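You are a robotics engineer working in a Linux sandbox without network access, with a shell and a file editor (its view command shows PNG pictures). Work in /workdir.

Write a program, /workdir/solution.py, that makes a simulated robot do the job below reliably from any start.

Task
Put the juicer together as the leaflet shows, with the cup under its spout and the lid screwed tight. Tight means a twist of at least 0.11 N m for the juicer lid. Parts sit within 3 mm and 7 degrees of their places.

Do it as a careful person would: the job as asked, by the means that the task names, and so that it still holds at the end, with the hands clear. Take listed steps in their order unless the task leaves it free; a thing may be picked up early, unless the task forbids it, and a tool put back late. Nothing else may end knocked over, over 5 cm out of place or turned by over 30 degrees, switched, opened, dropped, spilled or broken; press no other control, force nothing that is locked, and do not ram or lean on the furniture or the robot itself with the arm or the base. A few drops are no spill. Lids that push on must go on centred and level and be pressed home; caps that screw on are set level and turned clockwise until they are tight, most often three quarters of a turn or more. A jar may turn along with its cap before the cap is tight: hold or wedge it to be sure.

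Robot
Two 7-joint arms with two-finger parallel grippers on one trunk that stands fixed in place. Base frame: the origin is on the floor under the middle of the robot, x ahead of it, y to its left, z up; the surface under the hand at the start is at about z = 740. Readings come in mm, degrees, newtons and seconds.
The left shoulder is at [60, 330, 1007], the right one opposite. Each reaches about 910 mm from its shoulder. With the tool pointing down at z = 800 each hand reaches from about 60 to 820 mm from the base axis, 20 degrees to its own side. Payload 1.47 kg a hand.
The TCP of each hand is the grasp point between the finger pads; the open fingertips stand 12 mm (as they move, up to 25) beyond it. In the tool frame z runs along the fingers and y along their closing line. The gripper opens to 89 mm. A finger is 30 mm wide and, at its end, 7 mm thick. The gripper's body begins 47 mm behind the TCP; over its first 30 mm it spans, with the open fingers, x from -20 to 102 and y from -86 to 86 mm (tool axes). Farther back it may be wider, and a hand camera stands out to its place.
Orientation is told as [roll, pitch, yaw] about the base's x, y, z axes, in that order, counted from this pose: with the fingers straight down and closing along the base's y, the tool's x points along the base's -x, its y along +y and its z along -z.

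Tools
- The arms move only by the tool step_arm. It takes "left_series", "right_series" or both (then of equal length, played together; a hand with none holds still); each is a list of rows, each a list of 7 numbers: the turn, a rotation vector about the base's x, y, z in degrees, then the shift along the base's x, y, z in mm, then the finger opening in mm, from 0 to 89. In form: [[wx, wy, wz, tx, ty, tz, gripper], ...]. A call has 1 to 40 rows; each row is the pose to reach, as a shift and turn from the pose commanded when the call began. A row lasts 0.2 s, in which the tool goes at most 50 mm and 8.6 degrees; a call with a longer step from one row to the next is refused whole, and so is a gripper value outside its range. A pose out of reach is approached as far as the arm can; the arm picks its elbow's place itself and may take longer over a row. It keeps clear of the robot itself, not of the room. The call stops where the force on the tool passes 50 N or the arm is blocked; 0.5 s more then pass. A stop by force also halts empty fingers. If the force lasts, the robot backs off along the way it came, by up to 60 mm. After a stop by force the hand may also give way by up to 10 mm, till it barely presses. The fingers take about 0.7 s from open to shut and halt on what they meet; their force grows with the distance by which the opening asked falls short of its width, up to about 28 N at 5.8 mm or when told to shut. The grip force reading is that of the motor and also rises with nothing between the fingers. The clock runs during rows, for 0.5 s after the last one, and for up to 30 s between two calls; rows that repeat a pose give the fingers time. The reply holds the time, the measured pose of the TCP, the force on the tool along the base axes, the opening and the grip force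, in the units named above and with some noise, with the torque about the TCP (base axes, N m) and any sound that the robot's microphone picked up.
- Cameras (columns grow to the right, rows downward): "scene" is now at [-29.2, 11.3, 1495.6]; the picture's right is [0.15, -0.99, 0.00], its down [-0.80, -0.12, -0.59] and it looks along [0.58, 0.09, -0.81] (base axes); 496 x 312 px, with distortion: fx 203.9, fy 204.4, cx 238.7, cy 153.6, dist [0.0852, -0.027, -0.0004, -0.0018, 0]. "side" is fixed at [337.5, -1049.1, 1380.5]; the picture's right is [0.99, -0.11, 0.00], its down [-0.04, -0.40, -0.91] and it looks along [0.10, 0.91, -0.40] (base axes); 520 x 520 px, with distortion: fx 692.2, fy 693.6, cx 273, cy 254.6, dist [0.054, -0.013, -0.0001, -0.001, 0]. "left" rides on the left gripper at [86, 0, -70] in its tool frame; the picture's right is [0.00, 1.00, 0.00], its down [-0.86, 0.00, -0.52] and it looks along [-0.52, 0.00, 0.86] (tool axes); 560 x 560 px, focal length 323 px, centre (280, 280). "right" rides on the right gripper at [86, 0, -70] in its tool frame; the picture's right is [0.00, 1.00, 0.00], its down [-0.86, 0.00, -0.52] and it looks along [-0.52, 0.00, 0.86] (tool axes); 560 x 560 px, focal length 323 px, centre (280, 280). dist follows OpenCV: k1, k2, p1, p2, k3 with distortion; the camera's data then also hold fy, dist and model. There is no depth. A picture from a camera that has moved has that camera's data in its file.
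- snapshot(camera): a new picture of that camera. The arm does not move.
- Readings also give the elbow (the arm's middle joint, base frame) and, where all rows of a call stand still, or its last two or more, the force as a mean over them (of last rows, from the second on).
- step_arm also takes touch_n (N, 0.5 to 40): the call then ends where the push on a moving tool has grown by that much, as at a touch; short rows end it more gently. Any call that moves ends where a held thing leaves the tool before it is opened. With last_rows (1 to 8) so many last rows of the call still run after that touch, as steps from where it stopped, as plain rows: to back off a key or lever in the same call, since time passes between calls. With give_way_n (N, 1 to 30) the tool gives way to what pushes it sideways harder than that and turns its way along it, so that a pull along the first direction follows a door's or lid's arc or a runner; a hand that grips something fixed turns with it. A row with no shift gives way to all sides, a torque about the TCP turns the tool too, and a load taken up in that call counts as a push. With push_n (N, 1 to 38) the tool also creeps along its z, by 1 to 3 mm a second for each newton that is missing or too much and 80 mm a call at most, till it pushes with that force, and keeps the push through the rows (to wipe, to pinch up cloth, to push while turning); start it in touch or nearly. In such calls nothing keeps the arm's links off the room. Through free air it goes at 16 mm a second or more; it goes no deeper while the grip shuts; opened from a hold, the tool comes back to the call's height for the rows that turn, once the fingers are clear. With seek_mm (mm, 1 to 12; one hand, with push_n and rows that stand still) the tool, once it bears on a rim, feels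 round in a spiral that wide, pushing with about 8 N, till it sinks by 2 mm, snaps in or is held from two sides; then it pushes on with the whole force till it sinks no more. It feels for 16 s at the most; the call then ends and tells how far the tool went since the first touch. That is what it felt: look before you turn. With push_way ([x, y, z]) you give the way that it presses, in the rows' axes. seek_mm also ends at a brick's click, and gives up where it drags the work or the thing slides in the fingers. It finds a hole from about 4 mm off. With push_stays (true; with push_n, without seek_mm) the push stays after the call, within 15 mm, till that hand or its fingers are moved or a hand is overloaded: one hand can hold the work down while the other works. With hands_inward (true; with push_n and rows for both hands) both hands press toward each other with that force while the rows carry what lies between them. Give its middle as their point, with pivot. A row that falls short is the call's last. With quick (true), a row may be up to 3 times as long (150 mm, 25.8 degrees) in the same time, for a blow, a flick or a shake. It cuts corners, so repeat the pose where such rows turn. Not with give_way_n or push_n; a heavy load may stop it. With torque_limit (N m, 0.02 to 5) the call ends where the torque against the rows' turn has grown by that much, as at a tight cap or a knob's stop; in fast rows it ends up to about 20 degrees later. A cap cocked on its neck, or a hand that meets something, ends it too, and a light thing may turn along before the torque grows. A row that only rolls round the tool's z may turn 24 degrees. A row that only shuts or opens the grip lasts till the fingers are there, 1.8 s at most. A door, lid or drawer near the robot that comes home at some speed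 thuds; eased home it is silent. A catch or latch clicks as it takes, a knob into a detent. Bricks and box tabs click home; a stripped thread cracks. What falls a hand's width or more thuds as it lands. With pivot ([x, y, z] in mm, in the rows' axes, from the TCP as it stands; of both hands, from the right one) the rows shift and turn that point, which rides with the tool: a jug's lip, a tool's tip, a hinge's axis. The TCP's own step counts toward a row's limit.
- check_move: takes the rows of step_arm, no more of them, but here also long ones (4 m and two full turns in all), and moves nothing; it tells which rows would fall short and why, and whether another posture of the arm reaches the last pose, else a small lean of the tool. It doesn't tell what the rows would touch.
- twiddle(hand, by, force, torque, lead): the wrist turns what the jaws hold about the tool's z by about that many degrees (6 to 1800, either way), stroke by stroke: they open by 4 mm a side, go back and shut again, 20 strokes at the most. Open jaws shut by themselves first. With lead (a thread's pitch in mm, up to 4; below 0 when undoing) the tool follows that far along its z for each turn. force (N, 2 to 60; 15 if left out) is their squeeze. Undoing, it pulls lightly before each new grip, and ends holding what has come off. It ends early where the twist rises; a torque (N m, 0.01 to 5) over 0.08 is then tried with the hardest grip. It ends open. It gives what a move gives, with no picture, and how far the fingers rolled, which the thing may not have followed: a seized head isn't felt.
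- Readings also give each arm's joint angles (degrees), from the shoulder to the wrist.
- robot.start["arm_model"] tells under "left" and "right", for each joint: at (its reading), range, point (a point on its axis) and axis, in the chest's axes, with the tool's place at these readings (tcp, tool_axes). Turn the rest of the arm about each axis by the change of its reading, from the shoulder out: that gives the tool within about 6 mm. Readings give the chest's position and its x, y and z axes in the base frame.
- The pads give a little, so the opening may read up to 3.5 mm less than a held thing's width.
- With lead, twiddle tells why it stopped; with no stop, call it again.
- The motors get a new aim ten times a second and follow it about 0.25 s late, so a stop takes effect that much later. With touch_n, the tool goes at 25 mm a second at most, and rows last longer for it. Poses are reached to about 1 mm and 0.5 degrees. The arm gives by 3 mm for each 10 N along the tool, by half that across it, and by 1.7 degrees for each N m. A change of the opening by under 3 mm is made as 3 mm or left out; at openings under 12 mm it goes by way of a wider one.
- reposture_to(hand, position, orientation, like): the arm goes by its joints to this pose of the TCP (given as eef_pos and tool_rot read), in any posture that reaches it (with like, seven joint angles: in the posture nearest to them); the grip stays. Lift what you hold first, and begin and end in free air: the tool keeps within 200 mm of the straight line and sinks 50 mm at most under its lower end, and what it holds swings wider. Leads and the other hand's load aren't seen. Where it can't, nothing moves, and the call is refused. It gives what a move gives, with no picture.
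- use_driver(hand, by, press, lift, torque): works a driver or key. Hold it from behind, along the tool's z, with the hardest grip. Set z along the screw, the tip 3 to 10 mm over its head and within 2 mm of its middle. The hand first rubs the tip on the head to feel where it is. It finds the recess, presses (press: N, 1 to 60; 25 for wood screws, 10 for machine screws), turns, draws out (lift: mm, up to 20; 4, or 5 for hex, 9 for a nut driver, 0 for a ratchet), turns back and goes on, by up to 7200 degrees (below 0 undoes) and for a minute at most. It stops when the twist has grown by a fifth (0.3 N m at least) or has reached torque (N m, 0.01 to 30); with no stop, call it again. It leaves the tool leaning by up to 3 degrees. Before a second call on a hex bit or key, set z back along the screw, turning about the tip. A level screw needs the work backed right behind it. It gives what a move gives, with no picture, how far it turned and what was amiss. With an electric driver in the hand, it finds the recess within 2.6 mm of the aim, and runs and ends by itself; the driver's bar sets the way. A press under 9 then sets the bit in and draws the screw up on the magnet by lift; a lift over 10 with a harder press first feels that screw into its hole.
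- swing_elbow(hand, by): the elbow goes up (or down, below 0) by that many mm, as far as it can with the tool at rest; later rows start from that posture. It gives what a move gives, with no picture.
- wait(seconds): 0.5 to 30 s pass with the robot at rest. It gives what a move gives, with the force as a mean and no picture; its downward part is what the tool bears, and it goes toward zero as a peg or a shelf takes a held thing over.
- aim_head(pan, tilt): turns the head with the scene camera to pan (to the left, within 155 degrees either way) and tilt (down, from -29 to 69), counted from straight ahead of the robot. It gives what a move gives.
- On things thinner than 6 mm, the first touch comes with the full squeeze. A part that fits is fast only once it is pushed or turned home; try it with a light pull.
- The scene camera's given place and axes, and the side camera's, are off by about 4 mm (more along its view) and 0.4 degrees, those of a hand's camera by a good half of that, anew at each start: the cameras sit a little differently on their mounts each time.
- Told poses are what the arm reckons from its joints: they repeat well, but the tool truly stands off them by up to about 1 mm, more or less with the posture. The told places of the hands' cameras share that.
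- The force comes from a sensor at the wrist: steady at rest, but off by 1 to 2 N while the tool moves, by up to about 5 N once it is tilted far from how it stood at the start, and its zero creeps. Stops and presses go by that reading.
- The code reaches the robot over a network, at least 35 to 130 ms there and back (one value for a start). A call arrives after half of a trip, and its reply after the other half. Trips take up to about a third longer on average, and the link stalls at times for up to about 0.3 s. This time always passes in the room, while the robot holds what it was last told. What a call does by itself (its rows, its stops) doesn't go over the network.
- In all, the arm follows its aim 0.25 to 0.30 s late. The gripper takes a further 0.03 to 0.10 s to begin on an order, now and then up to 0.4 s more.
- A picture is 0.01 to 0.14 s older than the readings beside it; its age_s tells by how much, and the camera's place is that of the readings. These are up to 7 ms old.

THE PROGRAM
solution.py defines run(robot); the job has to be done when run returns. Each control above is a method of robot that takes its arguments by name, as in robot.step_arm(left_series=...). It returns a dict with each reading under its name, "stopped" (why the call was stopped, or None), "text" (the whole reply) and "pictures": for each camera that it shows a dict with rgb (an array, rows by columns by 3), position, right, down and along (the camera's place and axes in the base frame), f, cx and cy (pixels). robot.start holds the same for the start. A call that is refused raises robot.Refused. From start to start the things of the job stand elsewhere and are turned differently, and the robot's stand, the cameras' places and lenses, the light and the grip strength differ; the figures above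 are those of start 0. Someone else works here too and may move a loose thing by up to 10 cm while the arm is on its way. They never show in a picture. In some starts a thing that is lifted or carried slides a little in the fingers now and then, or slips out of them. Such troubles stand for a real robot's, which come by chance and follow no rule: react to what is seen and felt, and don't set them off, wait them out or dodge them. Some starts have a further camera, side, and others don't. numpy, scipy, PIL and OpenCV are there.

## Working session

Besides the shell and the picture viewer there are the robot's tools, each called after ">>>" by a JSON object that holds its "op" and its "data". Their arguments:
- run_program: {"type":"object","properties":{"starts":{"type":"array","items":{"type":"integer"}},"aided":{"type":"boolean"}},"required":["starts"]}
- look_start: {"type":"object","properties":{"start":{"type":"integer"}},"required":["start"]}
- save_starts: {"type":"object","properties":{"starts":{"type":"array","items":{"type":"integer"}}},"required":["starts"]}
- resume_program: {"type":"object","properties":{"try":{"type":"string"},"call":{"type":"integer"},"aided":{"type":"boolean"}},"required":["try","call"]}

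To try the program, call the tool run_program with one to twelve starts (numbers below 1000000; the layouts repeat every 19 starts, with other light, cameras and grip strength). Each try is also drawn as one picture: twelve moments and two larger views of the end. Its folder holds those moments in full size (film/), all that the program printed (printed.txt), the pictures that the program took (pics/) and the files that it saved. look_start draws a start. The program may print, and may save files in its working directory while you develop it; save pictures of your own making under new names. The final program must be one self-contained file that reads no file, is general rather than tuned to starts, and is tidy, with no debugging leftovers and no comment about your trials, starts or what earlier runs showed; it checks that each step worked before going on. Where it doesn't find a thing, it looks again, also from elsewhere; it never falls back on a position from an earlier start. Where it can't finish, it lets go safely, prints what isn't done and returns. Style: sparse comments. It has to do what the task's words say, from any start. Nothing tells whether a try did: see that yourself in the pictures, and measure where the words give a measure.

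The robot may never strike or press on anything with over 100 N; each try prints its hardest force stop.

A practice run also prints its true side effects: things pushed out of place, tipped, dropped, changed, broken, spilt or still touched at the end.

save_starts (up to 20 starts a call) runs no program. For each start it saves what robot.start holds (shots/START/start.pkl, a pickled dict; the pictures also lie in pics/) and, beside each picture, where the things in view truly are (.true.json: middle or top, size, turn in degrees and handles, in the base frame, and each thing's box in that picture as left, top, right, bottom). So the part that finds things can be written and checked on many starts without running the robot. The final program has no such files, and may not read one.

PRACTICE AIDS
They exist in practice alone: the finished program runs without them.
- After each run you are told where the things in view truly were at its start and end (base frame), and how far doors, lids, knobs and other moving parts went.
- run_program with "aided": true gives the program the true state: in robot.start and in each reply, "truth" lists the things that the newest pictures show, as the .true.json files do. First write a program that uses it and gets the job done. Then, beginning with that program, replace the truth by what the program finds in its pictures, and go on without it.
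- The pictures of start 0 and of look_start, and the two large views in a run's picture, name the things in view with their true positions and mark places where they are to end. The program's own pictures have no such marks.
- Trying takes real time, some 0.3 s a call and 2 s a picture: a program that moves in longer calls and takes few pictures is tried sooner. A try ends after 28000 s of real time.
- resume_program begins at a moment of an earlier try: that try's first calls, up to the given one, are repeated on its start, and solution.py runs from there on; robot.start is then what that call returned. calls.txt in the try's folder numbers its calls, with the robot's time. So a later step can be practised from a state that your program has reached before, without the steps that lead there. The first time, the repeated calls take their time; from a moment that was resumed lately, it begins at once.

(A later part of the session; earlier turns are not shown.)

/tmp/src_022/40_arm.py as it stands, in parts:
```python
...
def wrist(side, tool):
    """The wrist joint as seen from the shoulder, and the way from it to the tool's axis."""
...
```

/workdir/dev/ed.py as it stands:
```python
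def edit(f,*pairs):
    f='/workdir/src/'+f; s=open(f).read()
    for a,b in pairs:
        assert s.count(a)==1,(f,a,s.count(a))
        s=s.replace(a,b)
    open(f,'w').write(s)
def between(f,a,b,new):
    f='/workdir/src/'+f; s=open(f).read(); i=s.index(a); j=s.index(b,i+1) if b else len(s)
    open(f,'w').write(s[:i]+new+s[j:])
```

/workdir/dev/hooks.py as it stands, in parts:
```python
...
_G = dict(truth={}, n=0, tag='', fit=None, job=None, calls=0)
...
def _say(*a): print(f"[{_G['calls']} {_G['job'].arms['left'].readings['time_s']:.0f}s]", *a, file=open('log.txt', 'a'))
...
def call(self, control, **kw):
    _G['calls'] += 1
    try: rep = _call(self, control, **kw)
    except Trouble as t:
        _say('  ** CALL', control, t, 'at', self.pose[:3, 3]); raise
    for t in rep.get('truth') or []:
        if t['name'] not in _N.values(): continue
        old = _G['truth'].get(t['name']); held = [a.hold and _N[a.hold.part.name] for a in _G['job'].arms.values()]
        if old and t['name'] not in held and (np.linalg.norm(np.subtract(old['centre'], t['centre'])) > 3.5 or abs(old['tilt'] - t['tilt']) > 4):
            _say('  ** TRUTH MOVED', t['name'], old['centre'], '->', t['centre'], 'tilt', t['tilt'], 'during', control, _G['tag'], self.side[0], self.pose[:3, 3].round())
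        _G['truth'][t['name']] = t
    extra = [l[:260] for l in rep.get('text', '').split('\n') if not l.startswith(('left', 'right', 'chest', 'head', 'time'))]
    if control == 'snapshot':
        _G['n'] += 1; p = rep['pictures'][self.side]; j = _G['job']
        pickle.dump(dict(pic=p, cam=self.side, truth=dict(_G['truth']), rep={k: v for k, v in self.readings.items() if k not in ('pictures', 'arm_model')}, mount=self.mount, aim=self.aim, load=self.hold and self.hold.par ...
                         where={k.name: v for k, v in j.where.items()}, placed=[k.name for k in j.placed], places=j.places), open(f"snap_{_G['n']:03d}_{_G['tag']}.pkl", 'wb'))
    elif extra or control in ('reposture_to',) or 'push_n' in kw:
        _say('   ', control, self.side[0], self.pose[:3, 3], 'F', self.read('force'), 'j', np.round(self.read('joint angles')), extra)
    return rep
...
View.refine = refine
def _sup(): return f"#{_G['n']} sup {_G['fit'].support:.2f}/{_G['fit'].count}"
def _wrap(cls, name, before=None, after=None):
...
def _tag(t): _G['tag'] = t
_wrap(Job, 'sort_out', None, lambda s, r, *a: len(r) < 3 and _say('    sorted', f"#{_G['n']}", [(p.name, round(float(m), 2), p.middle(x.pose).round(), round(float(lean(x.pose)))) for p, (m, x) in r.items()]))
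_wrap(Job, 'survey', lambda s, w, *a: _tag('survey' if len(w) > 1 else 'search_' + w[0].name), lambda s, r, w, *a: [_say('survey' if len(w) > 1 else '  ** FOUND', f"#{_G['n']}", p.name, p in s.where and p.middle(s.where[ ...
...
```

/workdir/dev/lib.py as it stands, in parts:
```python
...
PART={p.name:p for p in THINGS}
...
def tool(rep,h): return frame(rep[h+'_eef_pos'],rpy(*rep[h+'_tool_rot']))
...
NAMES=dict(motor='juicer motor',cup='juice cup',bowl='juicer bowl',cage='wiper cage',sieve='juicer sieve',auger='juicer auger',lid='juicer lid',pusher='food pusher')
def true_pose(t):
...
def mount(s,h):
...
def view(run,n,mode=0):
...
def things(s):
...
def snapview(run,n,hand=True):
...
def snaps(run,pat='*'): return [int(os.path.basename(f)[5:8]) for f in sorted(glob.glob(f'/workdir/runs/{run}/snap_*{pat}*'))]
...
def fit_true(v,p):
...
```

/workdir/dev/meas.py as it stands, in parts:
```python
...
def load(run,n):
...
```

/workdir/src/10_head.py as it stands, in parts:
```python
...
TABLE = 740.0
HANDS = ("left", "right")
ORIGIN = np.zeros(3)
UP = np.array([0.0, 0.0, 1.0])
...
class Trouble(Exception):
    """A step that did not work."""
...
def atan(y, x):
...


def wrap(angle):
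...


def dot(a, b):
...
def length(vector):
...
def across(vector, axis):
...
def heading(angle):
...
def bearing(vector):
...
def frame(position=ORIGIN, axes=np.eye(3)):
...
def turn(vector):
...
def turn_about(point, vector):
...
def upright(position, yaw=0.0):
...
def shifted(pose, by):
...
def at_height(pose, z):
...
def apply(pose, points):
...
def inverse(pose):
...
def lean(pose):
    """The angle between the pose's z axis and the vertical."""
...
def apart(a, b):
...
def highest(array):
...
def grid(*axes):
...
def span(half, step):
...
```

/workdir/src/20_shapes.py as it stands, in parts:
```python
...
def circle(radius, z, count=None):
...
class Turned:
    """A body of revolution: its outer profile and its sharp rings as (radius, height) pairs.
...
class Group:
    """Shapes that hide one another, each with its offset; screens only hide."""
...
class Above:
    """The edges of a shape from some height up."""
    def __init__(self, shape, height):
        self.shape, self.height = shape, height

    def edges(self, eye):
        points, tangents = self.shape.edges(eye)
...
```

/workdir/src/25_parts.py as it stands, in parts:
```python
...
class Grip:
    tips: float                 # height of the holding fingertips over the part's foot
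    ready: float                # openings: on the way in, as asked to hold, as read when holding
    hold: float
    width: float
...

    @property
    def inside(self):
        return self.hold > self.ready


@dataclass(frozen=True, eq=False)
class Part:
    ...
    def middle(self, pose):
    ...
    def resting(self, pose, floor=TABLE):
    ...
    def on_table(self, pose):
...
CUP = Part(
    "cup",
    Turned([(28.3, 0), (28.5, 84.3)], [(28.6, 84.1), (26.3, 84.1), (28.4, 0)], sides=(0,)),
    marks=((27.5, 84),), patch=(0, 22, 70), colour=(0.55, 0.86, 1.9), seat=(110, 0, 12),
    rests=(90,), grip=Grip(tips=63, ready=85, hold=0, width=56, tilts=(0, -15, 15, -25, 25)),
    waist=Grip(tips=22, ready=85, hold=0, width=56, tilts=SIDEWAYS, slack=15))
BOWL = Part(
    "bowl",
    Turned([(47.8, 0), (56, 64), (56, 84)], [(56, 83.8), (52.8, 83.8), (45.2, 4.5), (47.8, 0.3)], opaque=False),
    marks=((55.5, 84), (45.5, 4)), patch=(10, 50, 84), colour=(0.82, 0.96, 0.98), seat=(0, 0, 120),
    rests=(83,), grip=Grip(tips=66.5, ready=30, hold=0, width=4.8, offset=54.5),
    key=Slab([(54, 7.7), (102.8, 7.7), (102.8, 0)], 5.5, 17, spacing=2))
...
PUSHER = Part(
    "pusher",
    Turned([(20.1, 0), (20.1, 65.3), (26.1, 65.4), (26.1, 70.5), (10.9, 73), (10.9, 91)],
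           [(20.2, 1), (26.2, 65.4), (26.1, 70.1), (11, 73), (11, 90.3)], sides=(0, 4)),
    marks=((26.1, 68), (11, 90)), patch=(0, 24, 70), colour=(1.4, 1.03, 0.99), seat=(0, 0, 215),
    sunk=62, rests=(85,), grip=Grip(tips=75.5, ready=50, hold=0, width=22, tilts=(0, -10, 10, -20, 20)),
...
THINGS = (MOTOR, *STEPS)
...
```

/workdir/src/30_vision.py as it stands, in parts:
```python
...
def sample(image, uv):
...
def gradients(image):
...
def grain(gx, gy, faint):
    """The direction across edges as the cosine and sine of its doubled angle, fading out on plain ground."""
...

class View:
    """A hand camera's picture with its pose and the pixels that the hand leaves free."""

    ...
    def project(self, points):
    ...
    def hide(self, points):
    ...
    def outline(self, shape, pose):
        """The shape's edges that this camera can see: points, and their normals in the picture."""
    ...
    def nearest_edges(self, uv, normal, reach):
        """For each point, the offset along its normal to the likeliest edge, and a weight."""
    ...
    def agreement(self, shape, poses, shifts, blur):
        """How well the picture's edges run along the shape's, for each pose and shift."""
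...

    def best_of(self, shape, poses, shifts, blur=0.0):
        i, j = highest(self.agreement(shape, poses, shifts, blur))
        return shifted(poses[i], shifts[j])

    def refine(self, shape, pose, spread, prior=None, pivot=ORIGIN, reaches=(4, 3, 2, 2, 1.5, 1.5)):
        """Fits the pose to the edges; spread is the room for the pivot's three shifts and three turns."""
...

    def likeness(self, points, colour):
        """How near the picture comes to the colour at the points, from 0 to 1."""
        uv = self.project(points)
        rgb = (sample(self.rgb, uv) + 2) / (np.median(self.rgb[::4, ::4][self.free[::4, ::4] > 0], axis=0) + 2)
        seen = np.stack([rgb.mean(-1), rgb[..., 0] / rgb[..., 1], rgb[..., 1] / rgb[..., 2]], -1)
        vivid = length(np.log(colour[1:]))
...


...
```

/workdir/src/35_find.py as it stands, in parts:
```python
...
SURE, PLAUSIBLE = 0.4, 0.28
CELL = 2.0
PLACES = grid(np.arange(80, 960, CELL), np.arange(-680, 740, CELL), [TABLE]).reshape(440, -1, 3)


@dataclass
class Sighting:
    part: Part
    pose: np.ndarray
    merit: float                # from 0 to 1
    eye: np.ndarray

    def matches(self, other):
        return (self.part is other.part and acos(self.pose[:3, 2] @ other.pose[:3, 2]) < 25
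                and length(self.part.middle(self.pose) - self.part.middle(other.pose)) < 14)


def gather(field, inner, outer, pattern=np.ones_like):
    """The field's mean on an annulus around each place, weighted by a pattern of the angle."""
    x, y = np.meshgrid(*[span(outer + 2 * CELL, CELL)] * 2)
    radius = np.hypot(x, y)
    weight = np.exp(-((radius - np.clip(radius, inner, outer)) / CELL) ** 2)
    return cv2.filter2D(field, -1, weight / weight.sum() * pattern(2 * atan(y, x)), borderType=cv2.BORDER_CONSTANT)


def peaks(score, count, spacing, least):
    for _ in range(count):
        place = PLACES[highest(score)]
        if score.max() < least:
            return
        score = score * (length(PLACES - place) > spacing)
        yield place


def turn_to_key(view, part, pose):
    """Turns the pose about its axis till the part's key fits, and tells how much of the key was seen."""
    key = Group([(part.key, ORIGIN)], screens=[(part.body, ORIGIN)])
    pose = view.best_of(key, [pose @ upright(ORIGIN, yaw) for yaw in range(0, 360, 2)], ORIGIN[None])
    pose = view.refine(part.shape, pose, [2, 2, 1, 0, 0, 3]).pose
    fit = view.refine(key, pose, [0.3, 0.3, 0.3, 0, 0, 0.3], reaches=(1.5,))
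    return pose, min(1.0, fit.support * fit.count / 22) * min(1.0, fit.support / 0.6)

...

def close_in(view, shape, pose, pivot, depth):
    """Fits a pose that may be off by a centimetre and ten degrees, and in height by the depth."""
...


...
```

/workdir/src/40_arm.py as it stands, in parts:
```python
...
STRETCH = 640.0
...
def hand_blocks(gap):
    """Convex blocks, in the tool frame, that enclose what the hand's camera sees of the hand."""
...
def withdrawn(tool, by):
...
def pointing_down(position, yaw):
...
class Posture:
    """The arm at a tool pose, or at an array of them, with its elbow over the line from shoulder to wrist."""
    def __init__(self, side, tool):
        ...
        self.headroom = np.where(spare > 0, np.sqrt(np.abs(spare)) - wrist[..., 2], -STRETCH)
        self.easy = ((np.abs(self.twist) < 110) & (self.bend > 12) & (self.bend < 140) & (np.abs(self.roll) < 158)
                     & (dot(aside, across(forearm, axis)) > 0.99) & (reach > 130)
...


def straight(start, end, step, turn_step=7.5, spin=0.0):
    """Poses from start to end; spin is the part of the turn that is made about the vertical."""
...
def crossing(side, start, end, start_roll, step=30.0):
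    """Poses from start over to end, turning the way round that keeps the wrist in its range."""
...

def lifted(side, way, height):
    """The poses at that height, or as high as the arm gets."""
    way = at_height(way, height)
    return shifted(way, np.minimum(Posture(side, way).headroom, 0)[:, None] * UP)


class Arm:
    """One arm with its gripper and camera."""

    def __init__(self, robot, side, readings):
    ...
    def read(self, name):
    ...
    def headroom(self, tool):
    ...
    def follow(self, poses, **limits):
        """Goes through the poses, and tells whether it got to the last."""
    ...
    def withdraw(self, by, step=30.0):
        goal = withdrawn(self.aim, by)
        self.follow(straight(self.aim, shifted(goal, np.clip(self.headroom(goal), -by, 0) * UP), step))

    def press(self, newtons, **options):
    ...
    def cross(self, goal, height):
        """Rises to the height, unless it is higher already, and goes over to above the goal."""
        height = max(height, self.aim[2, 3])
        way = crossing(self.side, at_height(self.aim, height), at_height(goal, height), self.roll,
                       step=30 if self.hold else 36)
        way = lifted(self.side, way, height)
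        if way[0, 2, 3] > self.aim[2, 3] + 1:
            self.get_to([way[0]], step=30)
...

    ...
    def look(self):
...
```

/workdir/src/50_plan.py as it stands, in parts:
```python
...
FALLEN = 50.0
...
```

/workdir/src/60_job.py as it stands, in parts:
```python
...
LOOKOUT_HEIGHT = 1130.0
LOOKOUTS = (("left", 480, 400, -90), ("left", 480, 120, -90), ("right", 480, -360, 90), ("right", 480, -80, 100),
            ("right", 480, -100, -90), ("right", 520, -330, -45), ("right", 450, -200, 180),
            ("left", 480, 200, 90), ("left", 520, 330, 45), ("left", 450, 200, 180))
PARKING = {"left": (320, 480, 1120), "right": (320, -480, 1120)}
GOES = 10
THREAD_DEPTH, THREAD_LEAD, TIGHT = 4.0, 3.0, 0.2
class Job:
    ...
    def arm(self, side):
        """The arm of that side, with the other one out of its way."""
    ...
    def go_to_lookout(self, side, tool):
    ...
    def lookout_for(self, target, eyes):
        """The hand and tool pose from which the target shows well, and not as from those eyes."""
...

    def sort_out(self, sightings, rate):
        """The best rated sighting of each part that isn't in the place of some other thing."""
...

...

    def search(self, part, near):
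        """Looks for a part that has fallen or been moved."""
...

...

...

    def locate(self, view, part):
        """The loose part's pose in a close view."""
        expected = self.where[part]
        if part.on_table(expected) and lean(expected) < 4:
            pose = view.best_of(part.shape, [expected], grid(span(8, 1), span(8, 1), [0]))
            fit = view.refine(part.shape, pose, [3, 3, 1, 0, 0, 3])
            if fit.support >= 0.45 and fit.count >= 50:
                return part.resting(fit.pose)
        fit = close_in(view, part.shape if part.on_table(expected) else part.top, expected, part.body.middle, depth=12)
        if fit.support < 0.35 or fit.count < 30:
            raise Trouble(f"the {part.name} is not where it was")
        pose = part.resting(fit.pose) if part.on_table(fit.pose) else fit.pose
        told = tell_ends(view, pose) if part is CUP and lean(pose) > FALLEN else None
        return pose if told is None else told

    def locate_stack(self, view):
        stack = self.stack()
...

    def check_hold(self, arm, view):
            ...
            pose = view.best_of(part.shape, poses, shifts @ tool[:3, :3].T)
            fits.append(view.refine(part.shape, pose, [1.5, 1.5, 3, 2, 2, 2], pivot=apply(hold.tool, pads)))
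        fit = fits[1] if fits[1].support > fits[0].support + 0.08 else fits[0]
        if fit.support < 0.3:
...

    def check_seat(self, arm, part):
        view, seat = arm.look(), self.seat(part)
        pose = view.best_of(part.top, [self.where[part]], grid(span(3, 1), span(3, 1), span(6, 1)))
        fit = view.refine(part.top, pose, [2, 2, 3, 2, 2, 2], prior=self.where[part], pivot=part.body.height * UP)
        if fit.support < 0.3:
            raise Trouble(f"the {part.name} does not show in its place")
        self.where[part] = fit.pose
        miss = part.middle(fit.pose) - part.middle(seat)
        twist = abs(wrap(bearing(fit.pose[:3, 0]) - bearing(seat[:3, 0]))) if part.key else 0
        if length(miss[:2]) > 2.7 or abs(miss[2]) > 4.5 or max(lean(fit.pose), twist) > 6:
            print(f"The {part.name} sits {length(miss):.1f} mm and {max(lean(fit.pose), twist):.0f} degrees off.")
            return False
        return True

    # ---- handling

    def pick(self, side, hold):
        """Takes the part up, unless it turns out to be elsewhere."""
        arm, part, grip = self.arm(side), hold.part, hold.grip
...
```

```bash
cd /workdir && cat > /tmp/e.py <<'E'
exec(open('/workdir/dev/ed.py').read())
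edit('30_vision.py',('''    def best_of(self, shape, poses, shifts, blur=0.0):
        i, j = highest(self.agreement(shape, poses, shifts, blur))
        return shifted(poses[i], shifts[j])
''','''    def ranked(self, shape, poses, shifts, blur=0.0):
        """Each pose with its best shift, the best first."""
        scores = self.agreement(shape, poses, shifts, blur)
        return [shifted(poses[i], shifts[scores[i].argmax()]) for i in np.argsort(-scores.max(1))]

    def best_of(self, shape, poses, shifts, blur=0.0):
        return self.ranked(shape, poses, shifts, blur)[0]
'''),('''    def likeness(self, points, colour):
        """How near the picture comes to the colour at the points, from 0 to 1."""
        uv = self.project(points)
        rgb = (sample(self.rgb, uv) + 2) / (np.median(self.rgb[::4, ::4][self.free[::4, ::4] > 0], axis=0) + 2)
''','''    def likeness(self, points, colour):
        """How near the picture comes to the colour at the points, from 0 to 1."""
        uv = self.project(points)
        rgb = (sample(self.rgb, uv) + 2) / (np.median(self.rgb[::4, ::4][self.free[::4, ::4] > 0], axis=0) + 2)
'''),('''class View:''','''def best_fit(fits):
    return max(fits, key=lambda fit: fit.support)


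class View:'''))
edit('25_parts.py',('''    @property
    def top(self):''','''    @property
    def key_shape(self):
        return Group([(self.key, ORIGIN)], screens=[(self.body, ORIGIN)])

    @property
    def top(self):'''))
between('35_find.py','SURE,',None,'''CELL = 2.0
PLACES = grid(np.arange(80, 960, CELL), np.arange(-680, 740, CELL), [TABLE]).reshape(440, -1, 3)
TABLE_COLOUR = (1, 1, 1)


def gather(field, inner, outer, pattern=np.ones_like):
    """The field's mean on an annulus around each place, weighted by a pattern of the angle."""
    x, y = np.meshgrid(*[span(outer + 2 * CELL, CELL)] * 2)
    radius = np.hypot(x, y)
    weight = np.exp(-((radius - np.clip(radius, inner, outer)) / CELL) ** 2)
    return cv2.filter2D(field, -1, weight / weight.sum() * pattern(2 * atan(y, x)), borderType=cv2.BORDER_CONSTANT)


def peaks(score, count, spacing, least):
    for _ in range(count):
        if score.max() < least:
            return
        place = PLACES[highest(score)]
        score = score * (length(PLACES - place) > spacing)
        yield place


def tipped(point, place, leans, step):
    """Poses that bring the point to the place, leaning every way."""
    return [upright(place, yaw) @ frame(axes=turn((0, angle, 0))) @ frame(-point)
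            for angle in leans for yaw in (range(0, 360, step) if angle else [0])]


def turn_to_key(view, part, pose, reach=16):
    """Turns the pose about its axis to where the part's key shows, if it has one."""
    if not part.key:
        return pose
    return view.best_of(part.key_shape, [pose @ upright(ORIGIN, yaw) for yaw in span(reach, 2)], ORIGIN[None], 0.7)


def close_in(view, part, shape, pose, depth):
    """Fits a pose that may be off by a centimetre and ten degrees, and in height by the depth."""
    def around(pose, scale):
        poses = [pose @ turn_about(pivot, vector) for vector in scale * grid(span(12, 6), span(12, 6), [0])]
        return view.ranked(shape, poses, scale * grid(span(15, 3), span(15, 3), span(depth, 6)), blur=1.5 * scale)

    pivot = (part.body.height if depth else part.body.height / 2) * UP
    starts = [pose, *(around(rough, 0.35)[0] for rough in [pose, *around(pose, 1.0)[:5]])]
    return best_fit(view.refine(shape, turn_to_key(view, part, start), [4, 4, 1 + depth / 3, 4, 4, 4], pivot=pivot)
                    for start in starts)


def find_standing(view, part):
    """Poses of the part upright on the table, from where its rings and its colour show."""
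    rings = 0
    for radius, z in part.marks:
        uv = view.project(PLACES + z * UP)
        field = grain(*gradients(sample(view.tone, uv)), view.faint) * sample(view.free, uv)[..., None]
        rings += gather(field[..., 0], radius, radius, cos) + gather(field[..., 1], radius, radius, sin)
    inner, outer, z = part.patch
    colour = gather(view.likeness(PLACES + z * UP, part.colour), inner, outer)
    for place in peaks(np.maximum(rings, 0) / len(part.marks) * colour, count=3, spacing=12, least=0.04):
        pose = view.best_of(part.body, [upright(place)], grid(span(4, 1), span(4, 1), [0]))
        yield view.refine(part.body, pose, [3, 3, 1, 0, 0, 0]).pose


def find_lying(view, part):
    """Poses of the part on its side, from where its outline and its colour show."""
    body, level, guesses = part.body, PLACES + part.body.radius * UP, []
    colour = (view.likeness(level, part.colour) - view.likeness(level, TABLE_COLOUR)).clip(0)
    colour = gather(colour, 0, 0.7 * body.radius).clip(0)
    for x, y in grid(np.arange(30, PLACES.shape[0] - 30, 60), np.arange(30, PLACES.shape[1] - 30, 60)).astype(int):
        tile = np.s_[x - 30:x + 30:2, y - 30:y + 30:2]
        if colour[tile].max() > 0.15 * colour.max():
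            poses = [part.resting(pose) for pose in tipped(body.middle, PLACES[x, y], part.rests, 12)]
            shifts = PLACES[tile].reshape(-1, 3) - PLACES[x, y]
            scores = view.agreement(body, poses, shifts, blur=1.5) * colour[tile].ravel() ** 0.5
            i, j = highest(scores)
            guesses.append((scores.max(), shifted(poses[i], shifts[j])))
    for _, pose in sorted(guesses, key=lambda guess: -guess[0])[:4]:
        yield close_in(view, replace(part, key=None), body, pose, depth=0).pose


def find_perched(view, part, seat):
    """Poses of the part in its seat, or askew on top of it."""
    shape, top = Above(part.body, part.sunk), part.body.height * UP
    poses = tipped(top, apply(seat, top), (0, 12, 24, 36, 48), 30)
    for pose in [seat, *view.ranked(shape, poses, grid(span(56, 4), span(56, 4), np.arange(0, 80, 8)), 2.0)[:2]]:
        yield close_in(view, replace(part, key=None), shape, pose, depth=12).pose


def merit(view, part, pose):
    """How well the part's edges, colour and key show at about that pose, from 0 to 1."""
    shape = part.body if part.on_table(pose) else Above(part.body, part.sunk)
    fit = view.refine(shape, pose, [2, 2, 2, 1, 1, 0], pivot=part.body.middle)
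    inner, outer, z = part.patch
    patch = np.vstack([circle(radius, z, 24)[0] for radius in np.linspace(inner, outer, 5)[1:]])
    return fit.support * view.likeness(apply(fit.pose, patch), part.colour).mean() ** 0.5


def right_way_round(view, pose):
    """The cup's pose with its mouth at the proper end, where a close view shows the rim's inner edge or its lack."""
    body = CUP.body
    poses = [pose, pose @ turn_about(body.middle, (180, 0, 0))]
    averted, facing = sorted(poses, key=lambda candidate: apply(inverse(candidate), view.eye)[2])
    fitted = view.refine(body, facing, [1, 1, 1, 1, 1, 1], pivot=body.middle).pose
    (outer, _), (inner, normal) = (view.outline(Turned(body.profile, [(radius, body.height)]), fitted) for radius in (28.6, 26.3))
    return pose
''')
E
cp src/35_find.py /tmp/35_find_old.py; python /tmp/e.py
cat > /tmp/t3.py <<'E'
exec(open('/workdir/dev/lib.py').read())
import time
for n in (13,14,15,18,19,20,21,22,23,24,29,36):
    v=snapview('024_start3',n); t=v.d['truth']['juicer bowl']; c=np.array(t['centre'],float)-24*heading(t['yaw']); t0=time.time()
    f=close_in(v,BOWL,BOWL.top,v.d['where']['bowl'],12)
    print(n,round(f.support,2),(BOWL.middle(f.pose)-c).round(1),round(lean(f.pose),1),t['tilt'],round(wrap(bearing(f.pose[:3,0])-t['yaw']),1),round(time.time()-t0,1))
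E
python /tmp/t3.py
```

```text
13 0.72 [-0.4  0.2 -0.1] 0.8 0 0.3 0.5
14 0.58 [-0.7  0.6 -0.9] 1.1 0 -1.5 0.5
15 0.54 [-1.8  3.6 -2.8] 1.1 0 -2.4 0.5
18 0.63 [-0.3 -0.3 -3. ] 6.7 7 -0.1 0.5
19 0.68 [-0.5 -0.2 -2.9] 6.5 7 0.3 0.5
20 0.47 [-1.4  0.7 -4. ] 5.8 7 -0.6 0.4
21 0.64 [-0.9 -0.9 -3.2] 5.2 7 1.3 0.5
22 0.66 [-0.4  0.  -2.8] 6.7 7 -1.5 0.5
23 0.73 [-0.2 -0.6 -2.6] 6.7 7 -0.2 0.5
24 0.65 [-0.5 -0.3 -3. ] 6.6 7 -1.4 0.5
29 0.69 [-0.5 -0.5 -2.5] 6.1 7 0.9 0.5
36 0.67 [-0.1  0.1 -2.9] 6.6 7 -1.5 0.5
```

```bash
cd /workdir && cat > /tmp/t4.py <<'E'
exec(open('/workdir/dev/lib.py').read())
import itertools
out=[]
eps=[]
for r in sorted(glob.glob('/workdir/runs/024_*'))+['/workdir/runs/023_start3','/workdir/runs/023_start8']:
    fs=sorted(glob.glob(r+'/snap_*'))
    for k,g in itertools.groupby(fs,key=lambda f:os.path.basename(f)[9:-4]):
        g=[int(os.path.basename(f)[5:8]) for f in g]
        if k.startswith('search_'): eps.append((os.path.basename(r),k[7:],g[:12]))
for r,name,ns in eps[int(sys.argv[1])::2]:
    p=PART[name]; vs=[snapview(r,n) for n in ns]; t=vs[-1].d['truth'][NAMES[name]]; c=np.array(t['centre'],float)-24*heading(t['yaw'])*(name=='bowl')
    C=[]
    for i,v in enumerate(vs):
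        for kind,fi in (('S',find_standing),('L',find_lying)):
            for pose in fi(v,p):
                m=merit(v,p,pose)
                if m>=.28: C.append(dict(i=i,kind=kind,m=m,pose=pose,err=length(p.middle(pose)-c),dl=abs(lean(pose)-t['tilt']),o=[merit(w,p,pose) if length(w.eye-v.eye)>80 else -1 for w in vs]))
    out.append((r,name,ns,t,C))
pickle.dump(out,open(f'/tmp/c{sys.argv[1]}.pkl','wb'))
E
(OMP_NUM_THREADS=1 python /tmp/t4.py 0 & OMP_NUM_THREADS=1 python /tmp/t4.py 1; wait); cat > /tmp/t5.py <<'E'
import pickle,numpy as np
for r,name,ns,t,C in sorted(pickle.load(open('/tmp/c0.pkl','rb'))+pickle.load(open('/tmp/c1.pkl','rb')),key=lambda e:e[1]):
    T=[c for c in C if c['err']<9 and c['dl']<18]; F=[c for c in C if not(c['err']<9 and c['dl']<18)]
    def top(X):
        if not X: return '-'
        c=max(X,key=lambda c:min(c['m'],max(c['o']))); return f"{c['kind']} {c['m']:.2f} {np.sort(c['o'])[::-1][:3].round(2)} e{c['err']:.0f}"
    print(r[4:],name,len(ns),t['tilt'],'| true',len({c['i'] for c in T}),top(T),'| false',top(F),'| far',top([c for c in F if c['err']>50]))
E
python /tmp/t5.py
```

```text
start13 auger 2 80 | true 1 L 0.72 [ 0.7 -1. ] e2 | false S 0.44 [ 0.47 -1.  ] e20 | far L 0.46 [ 0.44 -1.  ] e332
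start16 auger 2 80 | true 1 L 0.63 [ 0.6 -1. ] e1 | false S 0.46 [ 0.42 -1.  ] e14 | far L 0.29 [ 0.1 -1. ] e290
start8 auger 2 80 | true 2 L 0.67 [ 0.7 -1. ] e1 | false L 0.44 [ 0.39 -1.  ] e23 | far L 0.47 [ 0. -1.] e390
start1 auger 2 85 | true 2 L 0.68 [ 0.65 -1.  ] e0 | false S 0.36 [ 0.49 -1.  ] e17 | far L 0.35 [ 0. -1.] e453
start10 auger 2 80 | true 2 L 0.61 [ 0.69 -1.  ] e2 | false L 0.38 [ 0.4 -1. ] e13 | far -
start16 auger 3 80 | true 1 L 0.72 [ 0.57  0.51 -1.  ] e2 | false L 0.62 [ 0.44  0.29 -1.  ] e15 | far L 0.41 [ 0.29  0.23 -1.  ] e222
start5 auger 2 87 | true 2 L 0.69 [ 0.53 -1.  ] e3 | false S 0.40 [ 0.32 -1.  ] e21 | far L 0.42 [ 0.19 -1.  ] e405
start8 auger 2 0 | true 2 S 0.79 [ 0.7 -1. ] e1 | false L 0.43 [ 0.4 -1. ] e10 | far L 0.44 [ 0.24 -1.  ] e306
start8 bowl 2 0 | true 2 S 0.59 [ 0.53 -1.  ] e1 | false S 0.30 [ 0.33 -1.  ] e220 | far S 0.30 [ 0.33 -1.  ] e220
start13 bowl 2 0 | true 2 S 0.66 [ 0.67 -1.  ] e2 | false L 0.28 [ 0. -1.] e397 | far L 0.28 [ 0. -1.] e397
start1 cup 2 0 | true 0 - | false S 0.58 [ 0.51 -1.  ] e12 | far L 0.48 [ 0.04 -1.  ] e352
start16 cup 12 90 | true 12 L 0.73 [0.76 0.65 0.62] e2 | false L 0.41 [0.42 0.17 0.16] e12 | far L 0.40 [0.31 0.22 0.17] e313
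start17 cup 12 91 | true 0 - | false L 0.31 [0.43 0.28 0.13] e1010 | far L 0.31 [0.43 0.28 0.13] e1010
start3 cup 12 90 | true 10 L 0.71 [0.68 0.67 0.64] e1 | false L 0.50 [0.4  0.11 0.11] e391 | far L 0.50 [0.4  0.11 0.11] e391
start16 cup 2 180 | true 0 - | false S 0.46 [ 0.43 -1.  ] e0 | far -
start17 cup 12 91 | true 0 - | false L 0.50 [0.35 0.28 0.12] e999 | far L 0.50 [0.35 0.28 0.12] e999
start8 cup 2 0 | true 2 S 0.45 [ 0.6 -1. ] e1 | false L 0.50 [ 0.11 -1.  ] e318 | far L 0.50 [ 0.11 -1.  ] e318
start8 cup 12 81 | true 11 L 0.73 [0.77 0.71 0.65] e5 | false L 0.54 [0.68 0.54 0.43] e10 | far L 0.47 [0.19 0.12 0.07] e271
start1 pusher 2 85 | true 2 L 0.75 [ 0.69 -1.  ] e1 | false L 0.52 [ 0.37 -1.  ] e215 | far L 0.52 [ 0.37 -1.  ] e215
start1 pusher 3 85 | true 2 L 0.77 [ 0.77  0.75 -1.  ] e1 | false L 0.43 [ 0.41  0.24 -1.  ] e24 | far S 0.41 [ 0.31  0.   -1.  ] e285
start10 pusher 2 85 | true 2 L 0.76 [ 0.77 -1.  ] e2 | false S 0.36 [ 0.22 -1.  ] e31 | far L 0.29 [ 0.12 -1.  ] e297
start16 pusher 12 85 | true 1 L 0.57 [0.68 0.6  0.57] e3 | false L 0.44 [0.49 0.42 0.28] e475 | far L 0.44 [0.49 0.42 0.28] e475
start5 pusher 2 0 | true 2 S 0.73 [ 0.78 -1.  ] e2 | false L 0.35 [ 0.16 -1.  ] e344 | far L 0.35 [ 0.16 -1.  ] e344
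start8 pusher 2 85 | true 1 L 0.81 [ 0.64 -1.  ] e1 | false L 0.47 [ 0.52 -1.  ] e20 | far L 0.31 [ 0.2 -1. ] e441
start1 pusher 2 85 | true 2 L 0.68 [ 0.76 -1.  ] e1 | false S 0.28 [ 0.24 -1.  ] e23 | far L 0.36 [ 0. -1.] e518
start13 pusher 2 85 | true 2 L 0.70 [ 0.67 -1.  ] e2 | false L 0.48 [ 0.48 -1.  ] e22 | far L 0.38 [ 0. -1.] e436
start8 pusher 2 85 | true 2 L 0.69 [ 0.75 -1.  ] e1 | false L 0.32 [ 0.26 -1.  ] e156 | far L 0.32 [ 0.26 -1.  ] e156
start8 pusher 2 0 | true 2 S 0.75 [ 0.72 -1.  ] e2 | false L 0.38 [ 0.15 -1.  ] e24 | far L 0.37 [ 0.01 -1.  ] e353
```

```bash
cd /workdir && cat > /tmp/t3.py <<'E'
exec(open('/workdir/dev/lib.py').read())
p=part=PUSHER
for n in (81,82,83,89,90,97,98):
    view=v=snapview('024_start16',n); c=np.array(v.d['truth'][NAMES[p.name]]['centre']); f=fit_true(v,p)
    body, level, guesses = part.body, PLACES + part.body.radius * UP, []
    colour = (view.likeness(level, part.colour) - view.likeness(level, TABLE_COLOUR)).clip(0)
    colour = gather(colour, 0, 0.7 * body.radius).clip(0)
    for x, y in grid(np.arange(30, PLACES.shape[0] - 30, 60), np.arange(30, PLACES.shape[1] - 30, 60)).astype(int):
        tile = np.s_[x - 30:x + 30:2, y - 30:y + 30:2]
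        if colour[tile].max() > 0.15 * colour.max():
            poses = [part.resting(pose) for pose in tipped(body.middle, PLACES[x, y], part.rests, 12)]
            shifts = PLACES[tile].reshape(-1, 3) - PLACES[x, y]
            ag = view.agreement(body, poses, shifts, blur=1.5); scores=ag * colour[tile].ravel() ** 0.5
            i, j = highest(scores)
            guesses.append((round(float(scores.max()),2), round(float(ag[i,j]),2), p.middle(shifted(poses[i], shifts[j]))[:2].round().tolist()))
    g=sorted(guesses)[::-1]
    print(n,'true',round(f.support,2),[v.agreement(body,[f.pose],ORIGIN[None],b).round(2).item() for b in (0,.7,1.5)],colour[int((c[0]-80)/2),int((c[1]+680)/2)].round(2),g[:4],[(k,x) for k,x in enumerate(g) if length(x[2]-c[:2])<30])
E
python /tmp/t3.py
```

```text
81 true 0.75 [0.37, 0.32, 0.29] 0.26 [(0.18, 0.27, [284.0, -224.0]), (0.16, 0.36, [120.0, -340.0]), (0.16, 0.25, [280.0, -164.0]), (0.15, 0.25, [280.0, -24.0])] [(25, (0.07, 0.12, [320.0, 4.0]))]
82 true 0.78 [0.5, 0.44, 0.4] 0.31 [(0.2, 0.34, [280.0, 16.0]), (0.17, 0.27, [108.0, -348.0]), (0.14, 0.3, [296.0, -324.0]), (0.14, 0.27, [112.0, -320.0])] [(0, (0.2, 0.34, [280.0, 16.0])), (7, (0.06, 0.18, [328.0, 32.0]))]
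83 true 0.71 [0.53, 0.46, 0.44] 0.32 [(0.26, 0.44, [288.0, 16.0]), (0.15, 0.43, [384.0, 636.0]), (0.08, 0.18, [324.0, 24.0]), (0.06, 0.21, [292.0, 40.0])] [(0, (0.26, 0.44, [288.0, 16.0])), (2, (0.08, 0.18, [324.0, 24.0])), (3, (0.06, 0.21, [292.0, 40.0])), (4, (0.05, 0.19, [324.0, 40.0]))]
89 true 0.0 [0.0, 0.0, 0.0] 0.0 [(0.15, 0.27, [800.0, -228.0]), (0.13, 0.25, [808.0, -184.0]), (0.12, 0.27, [792.0, -36.0]), (0.11, 0.3, [792.0, -172.0])] []
90 true 0.65 [0.48, 0.42, 0.41] 0.36 [(0.25, 0.39, [284.0, 16.0]), (0.21, 0.33, [100.0, -352.0]), (0.16, 0.3, [128.0, 324.0]), (0.1, 0.26, [280.0, 40.0])] [(0, (0.25, 0.39, [284.0, 16.0])), (4, (0.1, 0.2, [320.0, 12.0]))]
97 true 0.72 [0.42, 0.39, 0.33] 0.29 [(0.17, 0.31, [272.0, 12.0]), (0.15, 0.34, [908.0, -228.0]), (0.14, 0.32, [892.0, -172.0]), (0.12, 0.39, [344.0, 624.0])] [(7, (0.1, 0.21, [320.0, 0.0])), (15, (0.04, 0.19, [304.0, 40.0]))]
98 true 0.77 [0.41, 0.36, 0.3] 0.3 [(0.27, 0.4, [200.0, -200.0]), (0.25, 0.37, [200.0, -212.0]), (0.22, 0.32, [144.0, -376.0]), (0.19, 0.28, [284.0, 132.0])] []
```

```bash
cd /workdir && cat > /tmp/e.py <<'E'
exec(open('/workdir/dev/ed.py').read())
edit('35_find.py',('''    for _, pose in sorted(guesses, key=lambda guess: -guess[0])[:4]:
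        yield close_in(view, replace(part, key=None), body, pose, depth=0).pose
''','''    for _, pose in sorted(guesses, key=lambda guess: -guess[0])[:4]:
        yield best_fit(close_in(view, body, turn_about(part.middle(pose), yaw * UP) @ pose) for yaw in (0, 180)).pose
'''),('yield close_in(view, replace(part, key=None), shape, pose, depth=12).pose','yield close_in(view, shape, pose, depth=12).pose'))
between('35_find.py','def turn_to_key','def find_standing','''def turn_to_key(view, part, pose, reach=16):
    """Turns the pose about its axis to where the part's key shows, if it has one."""
    if not part.key:
        return pose
    return view.best_of(part.key_shape, [pose @ upright(ORIGIN, yaw) for yaw in span(reach, 2)], ORIGIN[None], 0.7)


def close_in(view, shape, pose, depth=0):
    """Fits a pose that may be off by a centimetre and ten degrees, and in height by the depth."""
    def around(pose, scale):
        poses = [pose @ turn_about(pivot, vector) for vector in scale * grid(span(12, 6), span(12, 6), [0])]
        return view.ranked(shape, poses, scale * grid(span(15, 3), span(15, 3), span(depth, 6)), blur=1.5 * scale)

    pivot = shape.middle
    starts = [pose, *(around(rough, 0.35)[0] for rough in [pose, *around(pose, 1.0)[:5]])]
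    return best_fit(view.refine(shape, start, [4, 4, 1 + depth / 3, 4, 4, 4], pivot=pivot) for start in starts)


def measure(view, part, pose):
    """The part's pose in a close view, from a rough one."""
    shape = part.body if part.on_table(pose) else Above(part.body, part.sunk)
    fit = close_in(view, shape, pose, depth=12)
    if part.key:
        fit = view.refine(part.shape, turn_to_key(view, part, fit.pose), [1, 1, 1, 1, 1, 2], pivot=shape.middle)
    return fit


''')
between('35_find.py','def merit',None,'''def merit(view, part, pose):
    """How well the part's edges and colour show at about that pose, from 0 to 1."""
    fit = view.refine(part.shape if part.on_table(pose) else part.top, pose, [2, 2, 2, 1, 1, 1], pivot=part.body.middle)
    inner, outer, z = part.patch
    patch = np.vstack([circle(radius, z, 24)[0] for radius in np.linspace(inner, outer, 5)[1:]])
    return fit.support * view.likeness(apply(fit.pose, patch), part.colour).mean() ** 0.5


class Sighting:
    """A pose at which a part seems to be, with its merits in the view that found it and in others."""

    def __init__(self, view, part, pose):
        self.part, self.pose, self.eye, self.share = part, pose, view.eye, 1.0
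        if part.key:
            self.pose = view.refine(part.shape, turn_to_key(view, part, pose, 180), [2, 2, 1, 0, 0, 3]).pose
            key = view.refine(part.key_shape, self.pose, [0.3, 0.3, 0.3, 0, 0, 0.3], reaches=(1.5,))
            self.share = 0.5 + 0.5 * min(1.0, key.support * key.count / 22) * min(1.0, key.support / 0.6)
        self.own, self.others = merit(view, part, self.pose), {}
        self.middle = part.middle(self.pose)

    def rating(self, views):
        for view in views:
            if view not in self.others and length(view.eye - self.eye) > 80:
                self.others[view] = merit(view, self.part, self.pose)
        return self.share * (self.own + sum(sorted(self.others.values())[-2:])) / 3


def right_way_round(view, pose):
    """The cup's pose with its mouth at the proper end, if the view shows the rim's inner edge or its lack."""
    body = CUP.body
    poses = [pose, pose @ turn_about(body.middle, (180, 0, 0))]
    averted, facing = sorted(poses, key=lambda candidate: apply(inverse(candidate), view.eye)[2])
    fitted = view.refine(body, facing, [1, 1, 1, 1, 1, 1], pivot=body.middle).pose
    points, normal = view.outline(Turned(body.profile, body.ring_sizes[1:2]), fitted)
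    uv = view.project(points)
    rim = view.project(points + 2.3 * across(points - fitted[:3, 3], fitted[:3, 2])) - uv
    plain = (np.abs(dot(rim, normal)) > 2.2) & (sample(view.free, uv) > 0.99)
    offsets, weights = view.nearest_edges(uv, normal, 1.5)
    print(plain.sum(), (weights * (np.abs(offsets) < 1))[plain].mean().round(2) if plain.any() else '', end=' | ')
    if plain.sum() < 8:
        return pose
    return facing if (weights * (np.abs(offsets) < 1))[plain].mean() > 0.4 else averted
''')
edit('35_find.py',("body.ring_sizes[1:2]","[(26.3, 84.1)]"))
edit('20_shapes.py',("        self.shape, self.height = shape, height\n","        self.shape, self.height = shape, height\n        self.middle = (height + shape.height) / 2 * UP if hasattr(shape,'height') else None\n"))
E
python /tmp/e.py; cat > /tmp/t3.py <<'E'
exec(open('/workdir/dev/lib.py').read())
for r in sorted(glob.glob('/workdir/runs/024_*'))+sorted(glob.glob('/workdir/runs/022_*')):
    r=os.path.basename(r); print('\n',r,end=': ')
    for n in snaps(r,'pick_cup')[:(12 if 'start16' in r else 2)]+snaps(r,'check_cup'):
        v=snapview(r,n); d=v.d
        if d.get('load') or 'where' not in d: continue
        t=d['truth']['juice cup']
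        f=measure(v,CUP,d['where']['cup']); print(t['tilt'],end=' '); right_way_round(v,f.pose)
E
python /tmp/t3.py
```

```text
 024_start1: 0 47 0.81 | 0 47 0.82 | 0 47 1.0 | 
 024_start10: 0 47 0.98 | 0 47 0.87 | 0 47 0.83 | 
 024_start13: 0 47 1.0 | 0 47 1.0 | 0 47 0.89 | 
 024_start16: 0 47 0.66 | 0 47 0.68 | 90 19 0.67 | 90 0  | 90 0  | 180 47 0.0 | 180 47 0.03 | 180 47 0.33 | 
 024_start17: 0 47 0.96 | 0 47 0.92 | 
 024_start3: 0 47 0.98 | 0 47 0.91 | 0 47 0.95 | 
 024_start5: 0 47 0.79 | 0 47 0.79 | 0 47 0.99 | 
 024_start8: 0 47 0.83 | 0 47 0.76 | 0 47 0.99 | 
 022_start10: 0 47 0.99 | 0 47 0.99 | 0 47 0.99 | 
 022_start11: 0 47 1.0 | 0 47 1.0 | 0 47 1.0 | 
 022_start12: 0 47 0.92 | 0 47 0.82 | 0 47 0.94 | 
 022_start13: 0 47 1.0 | 0 47 0.98 | 0 47 0.87 | 
 022_start14: 0 47 0.83 | 0 47 0.87 | 0 47 1.0 | 
 022_start15: 0 47 0.95 | 0 47 0.89 | 0 47 0.99 | 
 022_start16: 0 47 0.89 | 0 47 0.68 | 0 47 0.91 | 
 022_start17: 0 47 0.99 | 0 47 0.96 | 0 47 0.99 | 
 022_start18: 0 47 0.74 | 0 47 0.74 | 0 47 1.0 | 
 022_start8: 0 47 0.99 | 0 47 0.91 | 0 47 0.99 | 
 022_start9: 0 47 0.87 | 0 47 0.79 | 0 47 0.93 | 
```

```bash
cd /workdir && cat > /tmp/e.py <<'E'
exec(open('/workdir/dev/ed.py').read())
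edit('20_shapes.py',("        self.middle = (height + shape.height) / 2 * UP if hasattr(shape,'height') else None\n",""))
edit('35_find.py',('def close_in(view, shape, pose, depth=0):','def close_in(view, shape, pose, pivot, depth):'),('    pivot = shape.middle\n',''),
('''        yield best_fit(close_in(view, body, turn_about(part.middle(pose), yaw * UP) @ pose) for yaw in (0, 180)).pose
''','''        either_way = (turn_about(part.middle(pose), yaw * UP) @ pose for yaw in (0, 180))
        yield best_fit(close_in(view, body, start, body.middle, depth=0) for start in either_way).pose
'''),('yield close_in(view, shape, pose, depth=12).pose','yield close_in(view, shape, pose, top, depth=12).pose'),
('''    print(plain.sum(), (weights * (np.abs(offsets) < 1))[plain].mean().round(2) if plain.any() else '', end=' | ')
''',''),('> 0.4 else averted','> 0.45 else averted'))
between('35_find.py','def measure','def find_standing','''def measure(view, part, pose):
    """The part's pose in a close view, from a rough one."""
    sunk = 0 if part.on_table(pose) else part.sunk
    pivot = (sunk + part.body.height) / 2 * UP
    fit = close_in(view, Above(part.body, sunk), pose, pivot, depth=12)
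    if part.key:
        fit = view.refine(part.shape, turn_to_key(view, part, fit.pose), [1, 1, 1, 1, 1, 2], pivot=pivot)
    return fit


''')
edit('60_job.py',('GOES = 10','SURE, PLAUSIBLE = 0.5, 0.33\nGOES = 12'))
between('60_job.py','    def sort_out','    def search','''    def sort_out(self, sightings, views):
        """The best rated sighting of each part that isn't in the place of some other thing."""
        taken, found = list(self.poses().items()), {}
        for seen in sorted(sightings, key=lambda seen: -seen.rating(views)):
            part = seen.part
            clashes = any(length((seen.middle - other.middle(pose))[:2]) < max(part.body.radius, other.body.radius)
                          for other, pose in taken if other.on_table(pose) and part.on_table(seen.pose))
            if part not in found and not clashes:
                found[part] = seen
                taken.append((part, seen.pose))
        return found

    def survey(self, wanted, finders, at_hand=(), hints=()):
        """Looks from one place after another till each wanted part has shown well from three of them."""
        at_hand, hints, rounds = list(at_hand), list(hints), list(LOOKOUTS)
        views, sightings, followed = [], [], []
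        while at_hand or hints or rounds:
            if at_hand:
                view = at_hand.pop()
            elif hints:
                view = self.go_to_lookout(*self.lookout_for(hints.pop(0), [view.eye for view in views])).look()
            else:
                side, x, y, yaw = rounds.pop(0)
                view = self.go_to_lookout(side, pointing_down((x, y, LOOKOUT_HEIGHT), yaw)).look()
            views.append(view)
            new = [Sighting(view, part, pose) for part in wanted for finder in finders for pose in finder(view, part)]
            sightings += [seen for seen in new if seen.own * seen.share > PLAUSIBLE]
            found = self.sort_out(sightings, views)
            missing = [part for part in wanted if part not in found or found[part].rating(views) < SURE]
            if not missing:
                break
            fresh = [seen for seen in sightings if sum(length(seen.middle - place) < 30 for place in followed) < 2]
            leads = self.sort_out(fresh, views)
            if not at_hand and not hints and len(followed) < 8 and all(part in leads for part in missing):
                followed.append(leads[missing[0]].middle)
                hints.append(followed[-1])
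        for part, seen in found.items():
            if seen.rating(views) > (SURE if lean(seen.pose) > FALLEN else PLAUSIBLE):
                self.where[part] = part.resting(seen.pose) if part.on_table(seen.pose) else seen.pose

''')
between('60_job.py','    def locate(self','    def locate_stack','''    def locate(self, view, part):
        """The loose part's pose in a close view."""
        expected, fit = self.where[part], None
        if part.on_table(expected) and lean(expected) < 4:
            pose = view.best_of(part.shape, [expected], grid(span(8, 1), span(8, 1), [0]))
            fit = view.refine(part.shape, turn_to_key(view, part, pose), [3, 3, 1, 0, 0, 3])
        if fit is None or fit.support < 0.45:
            fit = measure(view, part, expected)
        if fit.support < 0.38 or fit.count < 30:
            raise Trouble(f"the {part.name} is not where it was")
        pose = right_way_round(view, fit.pose) if part is CUP else fit.pose
        return part.resting(pose) if part.on_table(pose) else pose

''')
edit('60_job.py',('''            fits.append(view.refine(part.shape, pose, [1.5, 1.5, 3, 2, 2, 2], pivot=apply(hold.tool, pads)))
''','''            pose = turn_to_key(view, part, pose)
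            fits.append(view.refine(part.shape, pose, [1.5, 1.5, 3, 2, 2, 2], pivot=apply(hold.tool, pads)))
'''))
between('60_job.py','    def check_seat','    # ---- handling','''    def check_seat(self, arm, part):
        view, seat = arm.look(), self.seat(part)
        pose = view.best_of(part.top, [self.where[part]], grid(span(3, 1), span(3, 1), span(6, 1)))
        fit = view.refine(part.top, pose, [2, 2, 3, 2, 2, 2], prior=self.where[part], pivot=part.body.height * UP)
        wider = measure(view, part, fit.pose)
        if wider.support > fit.support + 0.08:
            fit = wider
        if fit.support < 0.35:
            raise Trouble(f"the {part.name} does not show in its place")
        self.where[part] = fit.pose
        miss = part.middle(fit.pose) - part.middle(seat)
        askew = max(lean(fit.pose), abs(wrap(bearing(fit.pose[:3, 0]) - bearing(seat[:3, 0]))) if part.key else 0)
        if length(miss[:2]) > (3 if part is CUP else 4.5) or abs(miss[2]) > 4.5 or askew > 5:
            print(f"The {part.name} sits {length(miss):.1f} mm and {askew:.0f} degrees off.")
            return False
        return True

''')
# arms
edit('40_arm.py',('''        self.easy = (''','''        self.excess = np.maximum(reach - np.sqrt(np.abs(STRETCH ** 2 - wrist[..., 2] ** 2)), 0)[..., None] * out
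        self.easy = ('''))
between('40_arm.py','def lifted','class Arm','''def lifted(side, way, height):
    """The poses at that height: lower toward an end that the arm can't reach so high, else drawn in."""
    tops = way[:, 2, 3] + Posture(side, way).headroom.clip(0)
    tops = np.minimum(tops, np.maximum(height, way[:, 2, 3]))
    way = at_height(way, np.maximum(np.minimum(tops, height), np.linspace(tops[0], tops[-1], len(way))))
    return shifted(way, -Posture(side, way).excess)


''')
edit('40_arm.py',('''        goal = withdrawn(self.aim, by)
        self.follow(straight(self.aim, shifted(goal, np.clip(self.headroom(goal), -by, 0) * UP), step))
''','''        self.follow([pose for pose in straight(self.aim, withdrawn(self.aim, by), step) if self.headroom(pose) > 0])
'''),('''        height = max(height, self.aim[2, 3])
        way = crossing(self.side, at_height(self.aim, height), at_height(goal, height), self.roll,
                       step=30 if self.hold else 36)
        way = lifted(self.side, way, height)
''','''        height = max(height, self.aim[2, 3])
        way = crossing(self.side, self.aim, goal, self.roll, step=30 if self.hold else 36)
        way = lifted(self.side, way, height)
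'''))
s=open('/workdir/dev/hooks.py').read()
i=s.index("_wrap(Job, 'sort_out'"); j=s.index('\n',i)
s=s[:i]+"_wrap(Job, 'sort_out', None, lambda s, r, x, v: len(r) < 3 and _G.get('sorted') != _G['n'] and (_G.update(sorted=_G['n']), _say('    sorted', f\"#{_G['n']}\", [f'{p.name} {x.rating(v):.2f} {x.middle.round()} {lean(x.pose):.0f}' for p, x in r.items()])))"+s[j:]
s=s.replace("if not l.startswith(('left', 'right', 'chest', 'head', 'time'))","if not l.startswith(('left', 'right', 'chest', 'head', 'time', 'stops so far'))")
s=s.replace("def _sup():","_best = best_fit\ndef best_fit(fits):\n    f = _G['fit'] = _best(fits); return f\ndef _sup():")
open('/workdir/dev/hooks.py','w').write(s)
E
python /tmp/e.py; cat > /tmp/t3.py <<'E'
exec(open('/workdir/dev/lib.py').read())
import time
for r in sorted(glob.glob('/workdir/runs/024_*'))[int(sys.argv[1])::2]:
    r=os.path.basename(r); s=int(r.split('start')[1]); st=start(s); views=[]
    for h in HANDS:
        T=tool(st,h); v=View(st['pictures'][h],T@mount(s,h))
        for b in hand_blocks(88.8): v.hide(apply(T,b))
        views.append(v)
    views+=[snapview(r,n) for n in snaps(r,'survey')]
    j=Job.__new__(Job); j.where={}; j.placed=[]; t0=time.time()
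    S=[Sighting(v,p,pose) for v in views for p in THINGS for pose in find_standing(v,p)]; S=[x for x in S if x.own*x.share>PLAUSIBLE]
    f=j.sort_out(S,views); tr={k:true_pose(t) for k,b in NAMES.items() for t in things(s) if t['name']==b}
    print(r,len(views),[f'{p.name} {x.rating(views):.2f}/{apart(x.pose,tr[p.name]):.0f}' for p,x in f.items()],'false',max([round(x.rating(views),2) for x in S if apart(x.pose,tr[x.part.name])>10],default=0),round(time.time()-t0))
E
(OMP_NUM_THREADS=1 python /tmp/t3.py 0 & OMP_NUM_THREADS=1 python /tmp/t3.py 1; wait)
```

```text
024_start10 4 ['sieve 0.75/2', 'motor 0.66/1', 'cage 0.57/0', 'pusher 0.48/1', 'auger 0.47/1', 'lid 0.42/0', 'bowl 0.37/2', 'cup 0.34/2'] false 0.3 12
024_start16 6 ['auger 0.73/1', 'sieve 0.70/1', 'motor 0.64/0', 'pusher 0.63/3', 'cage 0.63/1', 'lid 0.62/1', 'bowl 0.60/1', 'cup 0.47/5'] false 0.34 20
024_start3 4 ['sieve 0.74/1', 'motor 0.50/1', 'auger 0.49/1', 'pusher 0.47/1', 'lid 0.47/1', 'cage 0.43/1', 'bowl 0.41/1', 'cup 0.39/1'] false 0.27 12
024_start8 4 ['motor 0.74/1', 'auger 0.73/1', 'sieve 0.72/4', 'cage 0.64/2', 'bowl 0.54/3', 'cup 0.50/2', 'pusher 0.49/2', 'lid 0.42/1'] false 0.33 13
024_start1 5 ['sieve 0.81/1', 'pusher 0.73/1', 'auger 0.71/1', 'motor 0.67/1', 'lid 0.57/2', 'cup 0.47/3', 'cage 0.39/0', 'bowl 0.35/1'] false 0.35 15
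024_start13 5 ['sieve 0.75/2', 'auger 0.68/3', 'motor 0.65/2', 'pusher 0.63/1', 'bowl 0.63/1', 'cage 0.63/1', 'lid 0.62/1', 'cup 0.53/2'] false 0.38 16
024_start17 4 ['sieve 0.75/2', 'pusher 0.74/1', 'motor 0.69/2', 'lid 0.64/2', 'cage 0.57/2', 'auger 0.50/2', 'bowl 0.38/1', 'cup 0.37/2'] false 0.34 12
024_start5 6 ['auger 0.73/1', 'motor 0.63/2', 'sieve 0.62/2', 'cage 0.60/1', 'pusher 0.60/4', 'bowl 0.57/2', 'cup 0.57/3', 'lid 0.53/1'] false 0.25 18
```

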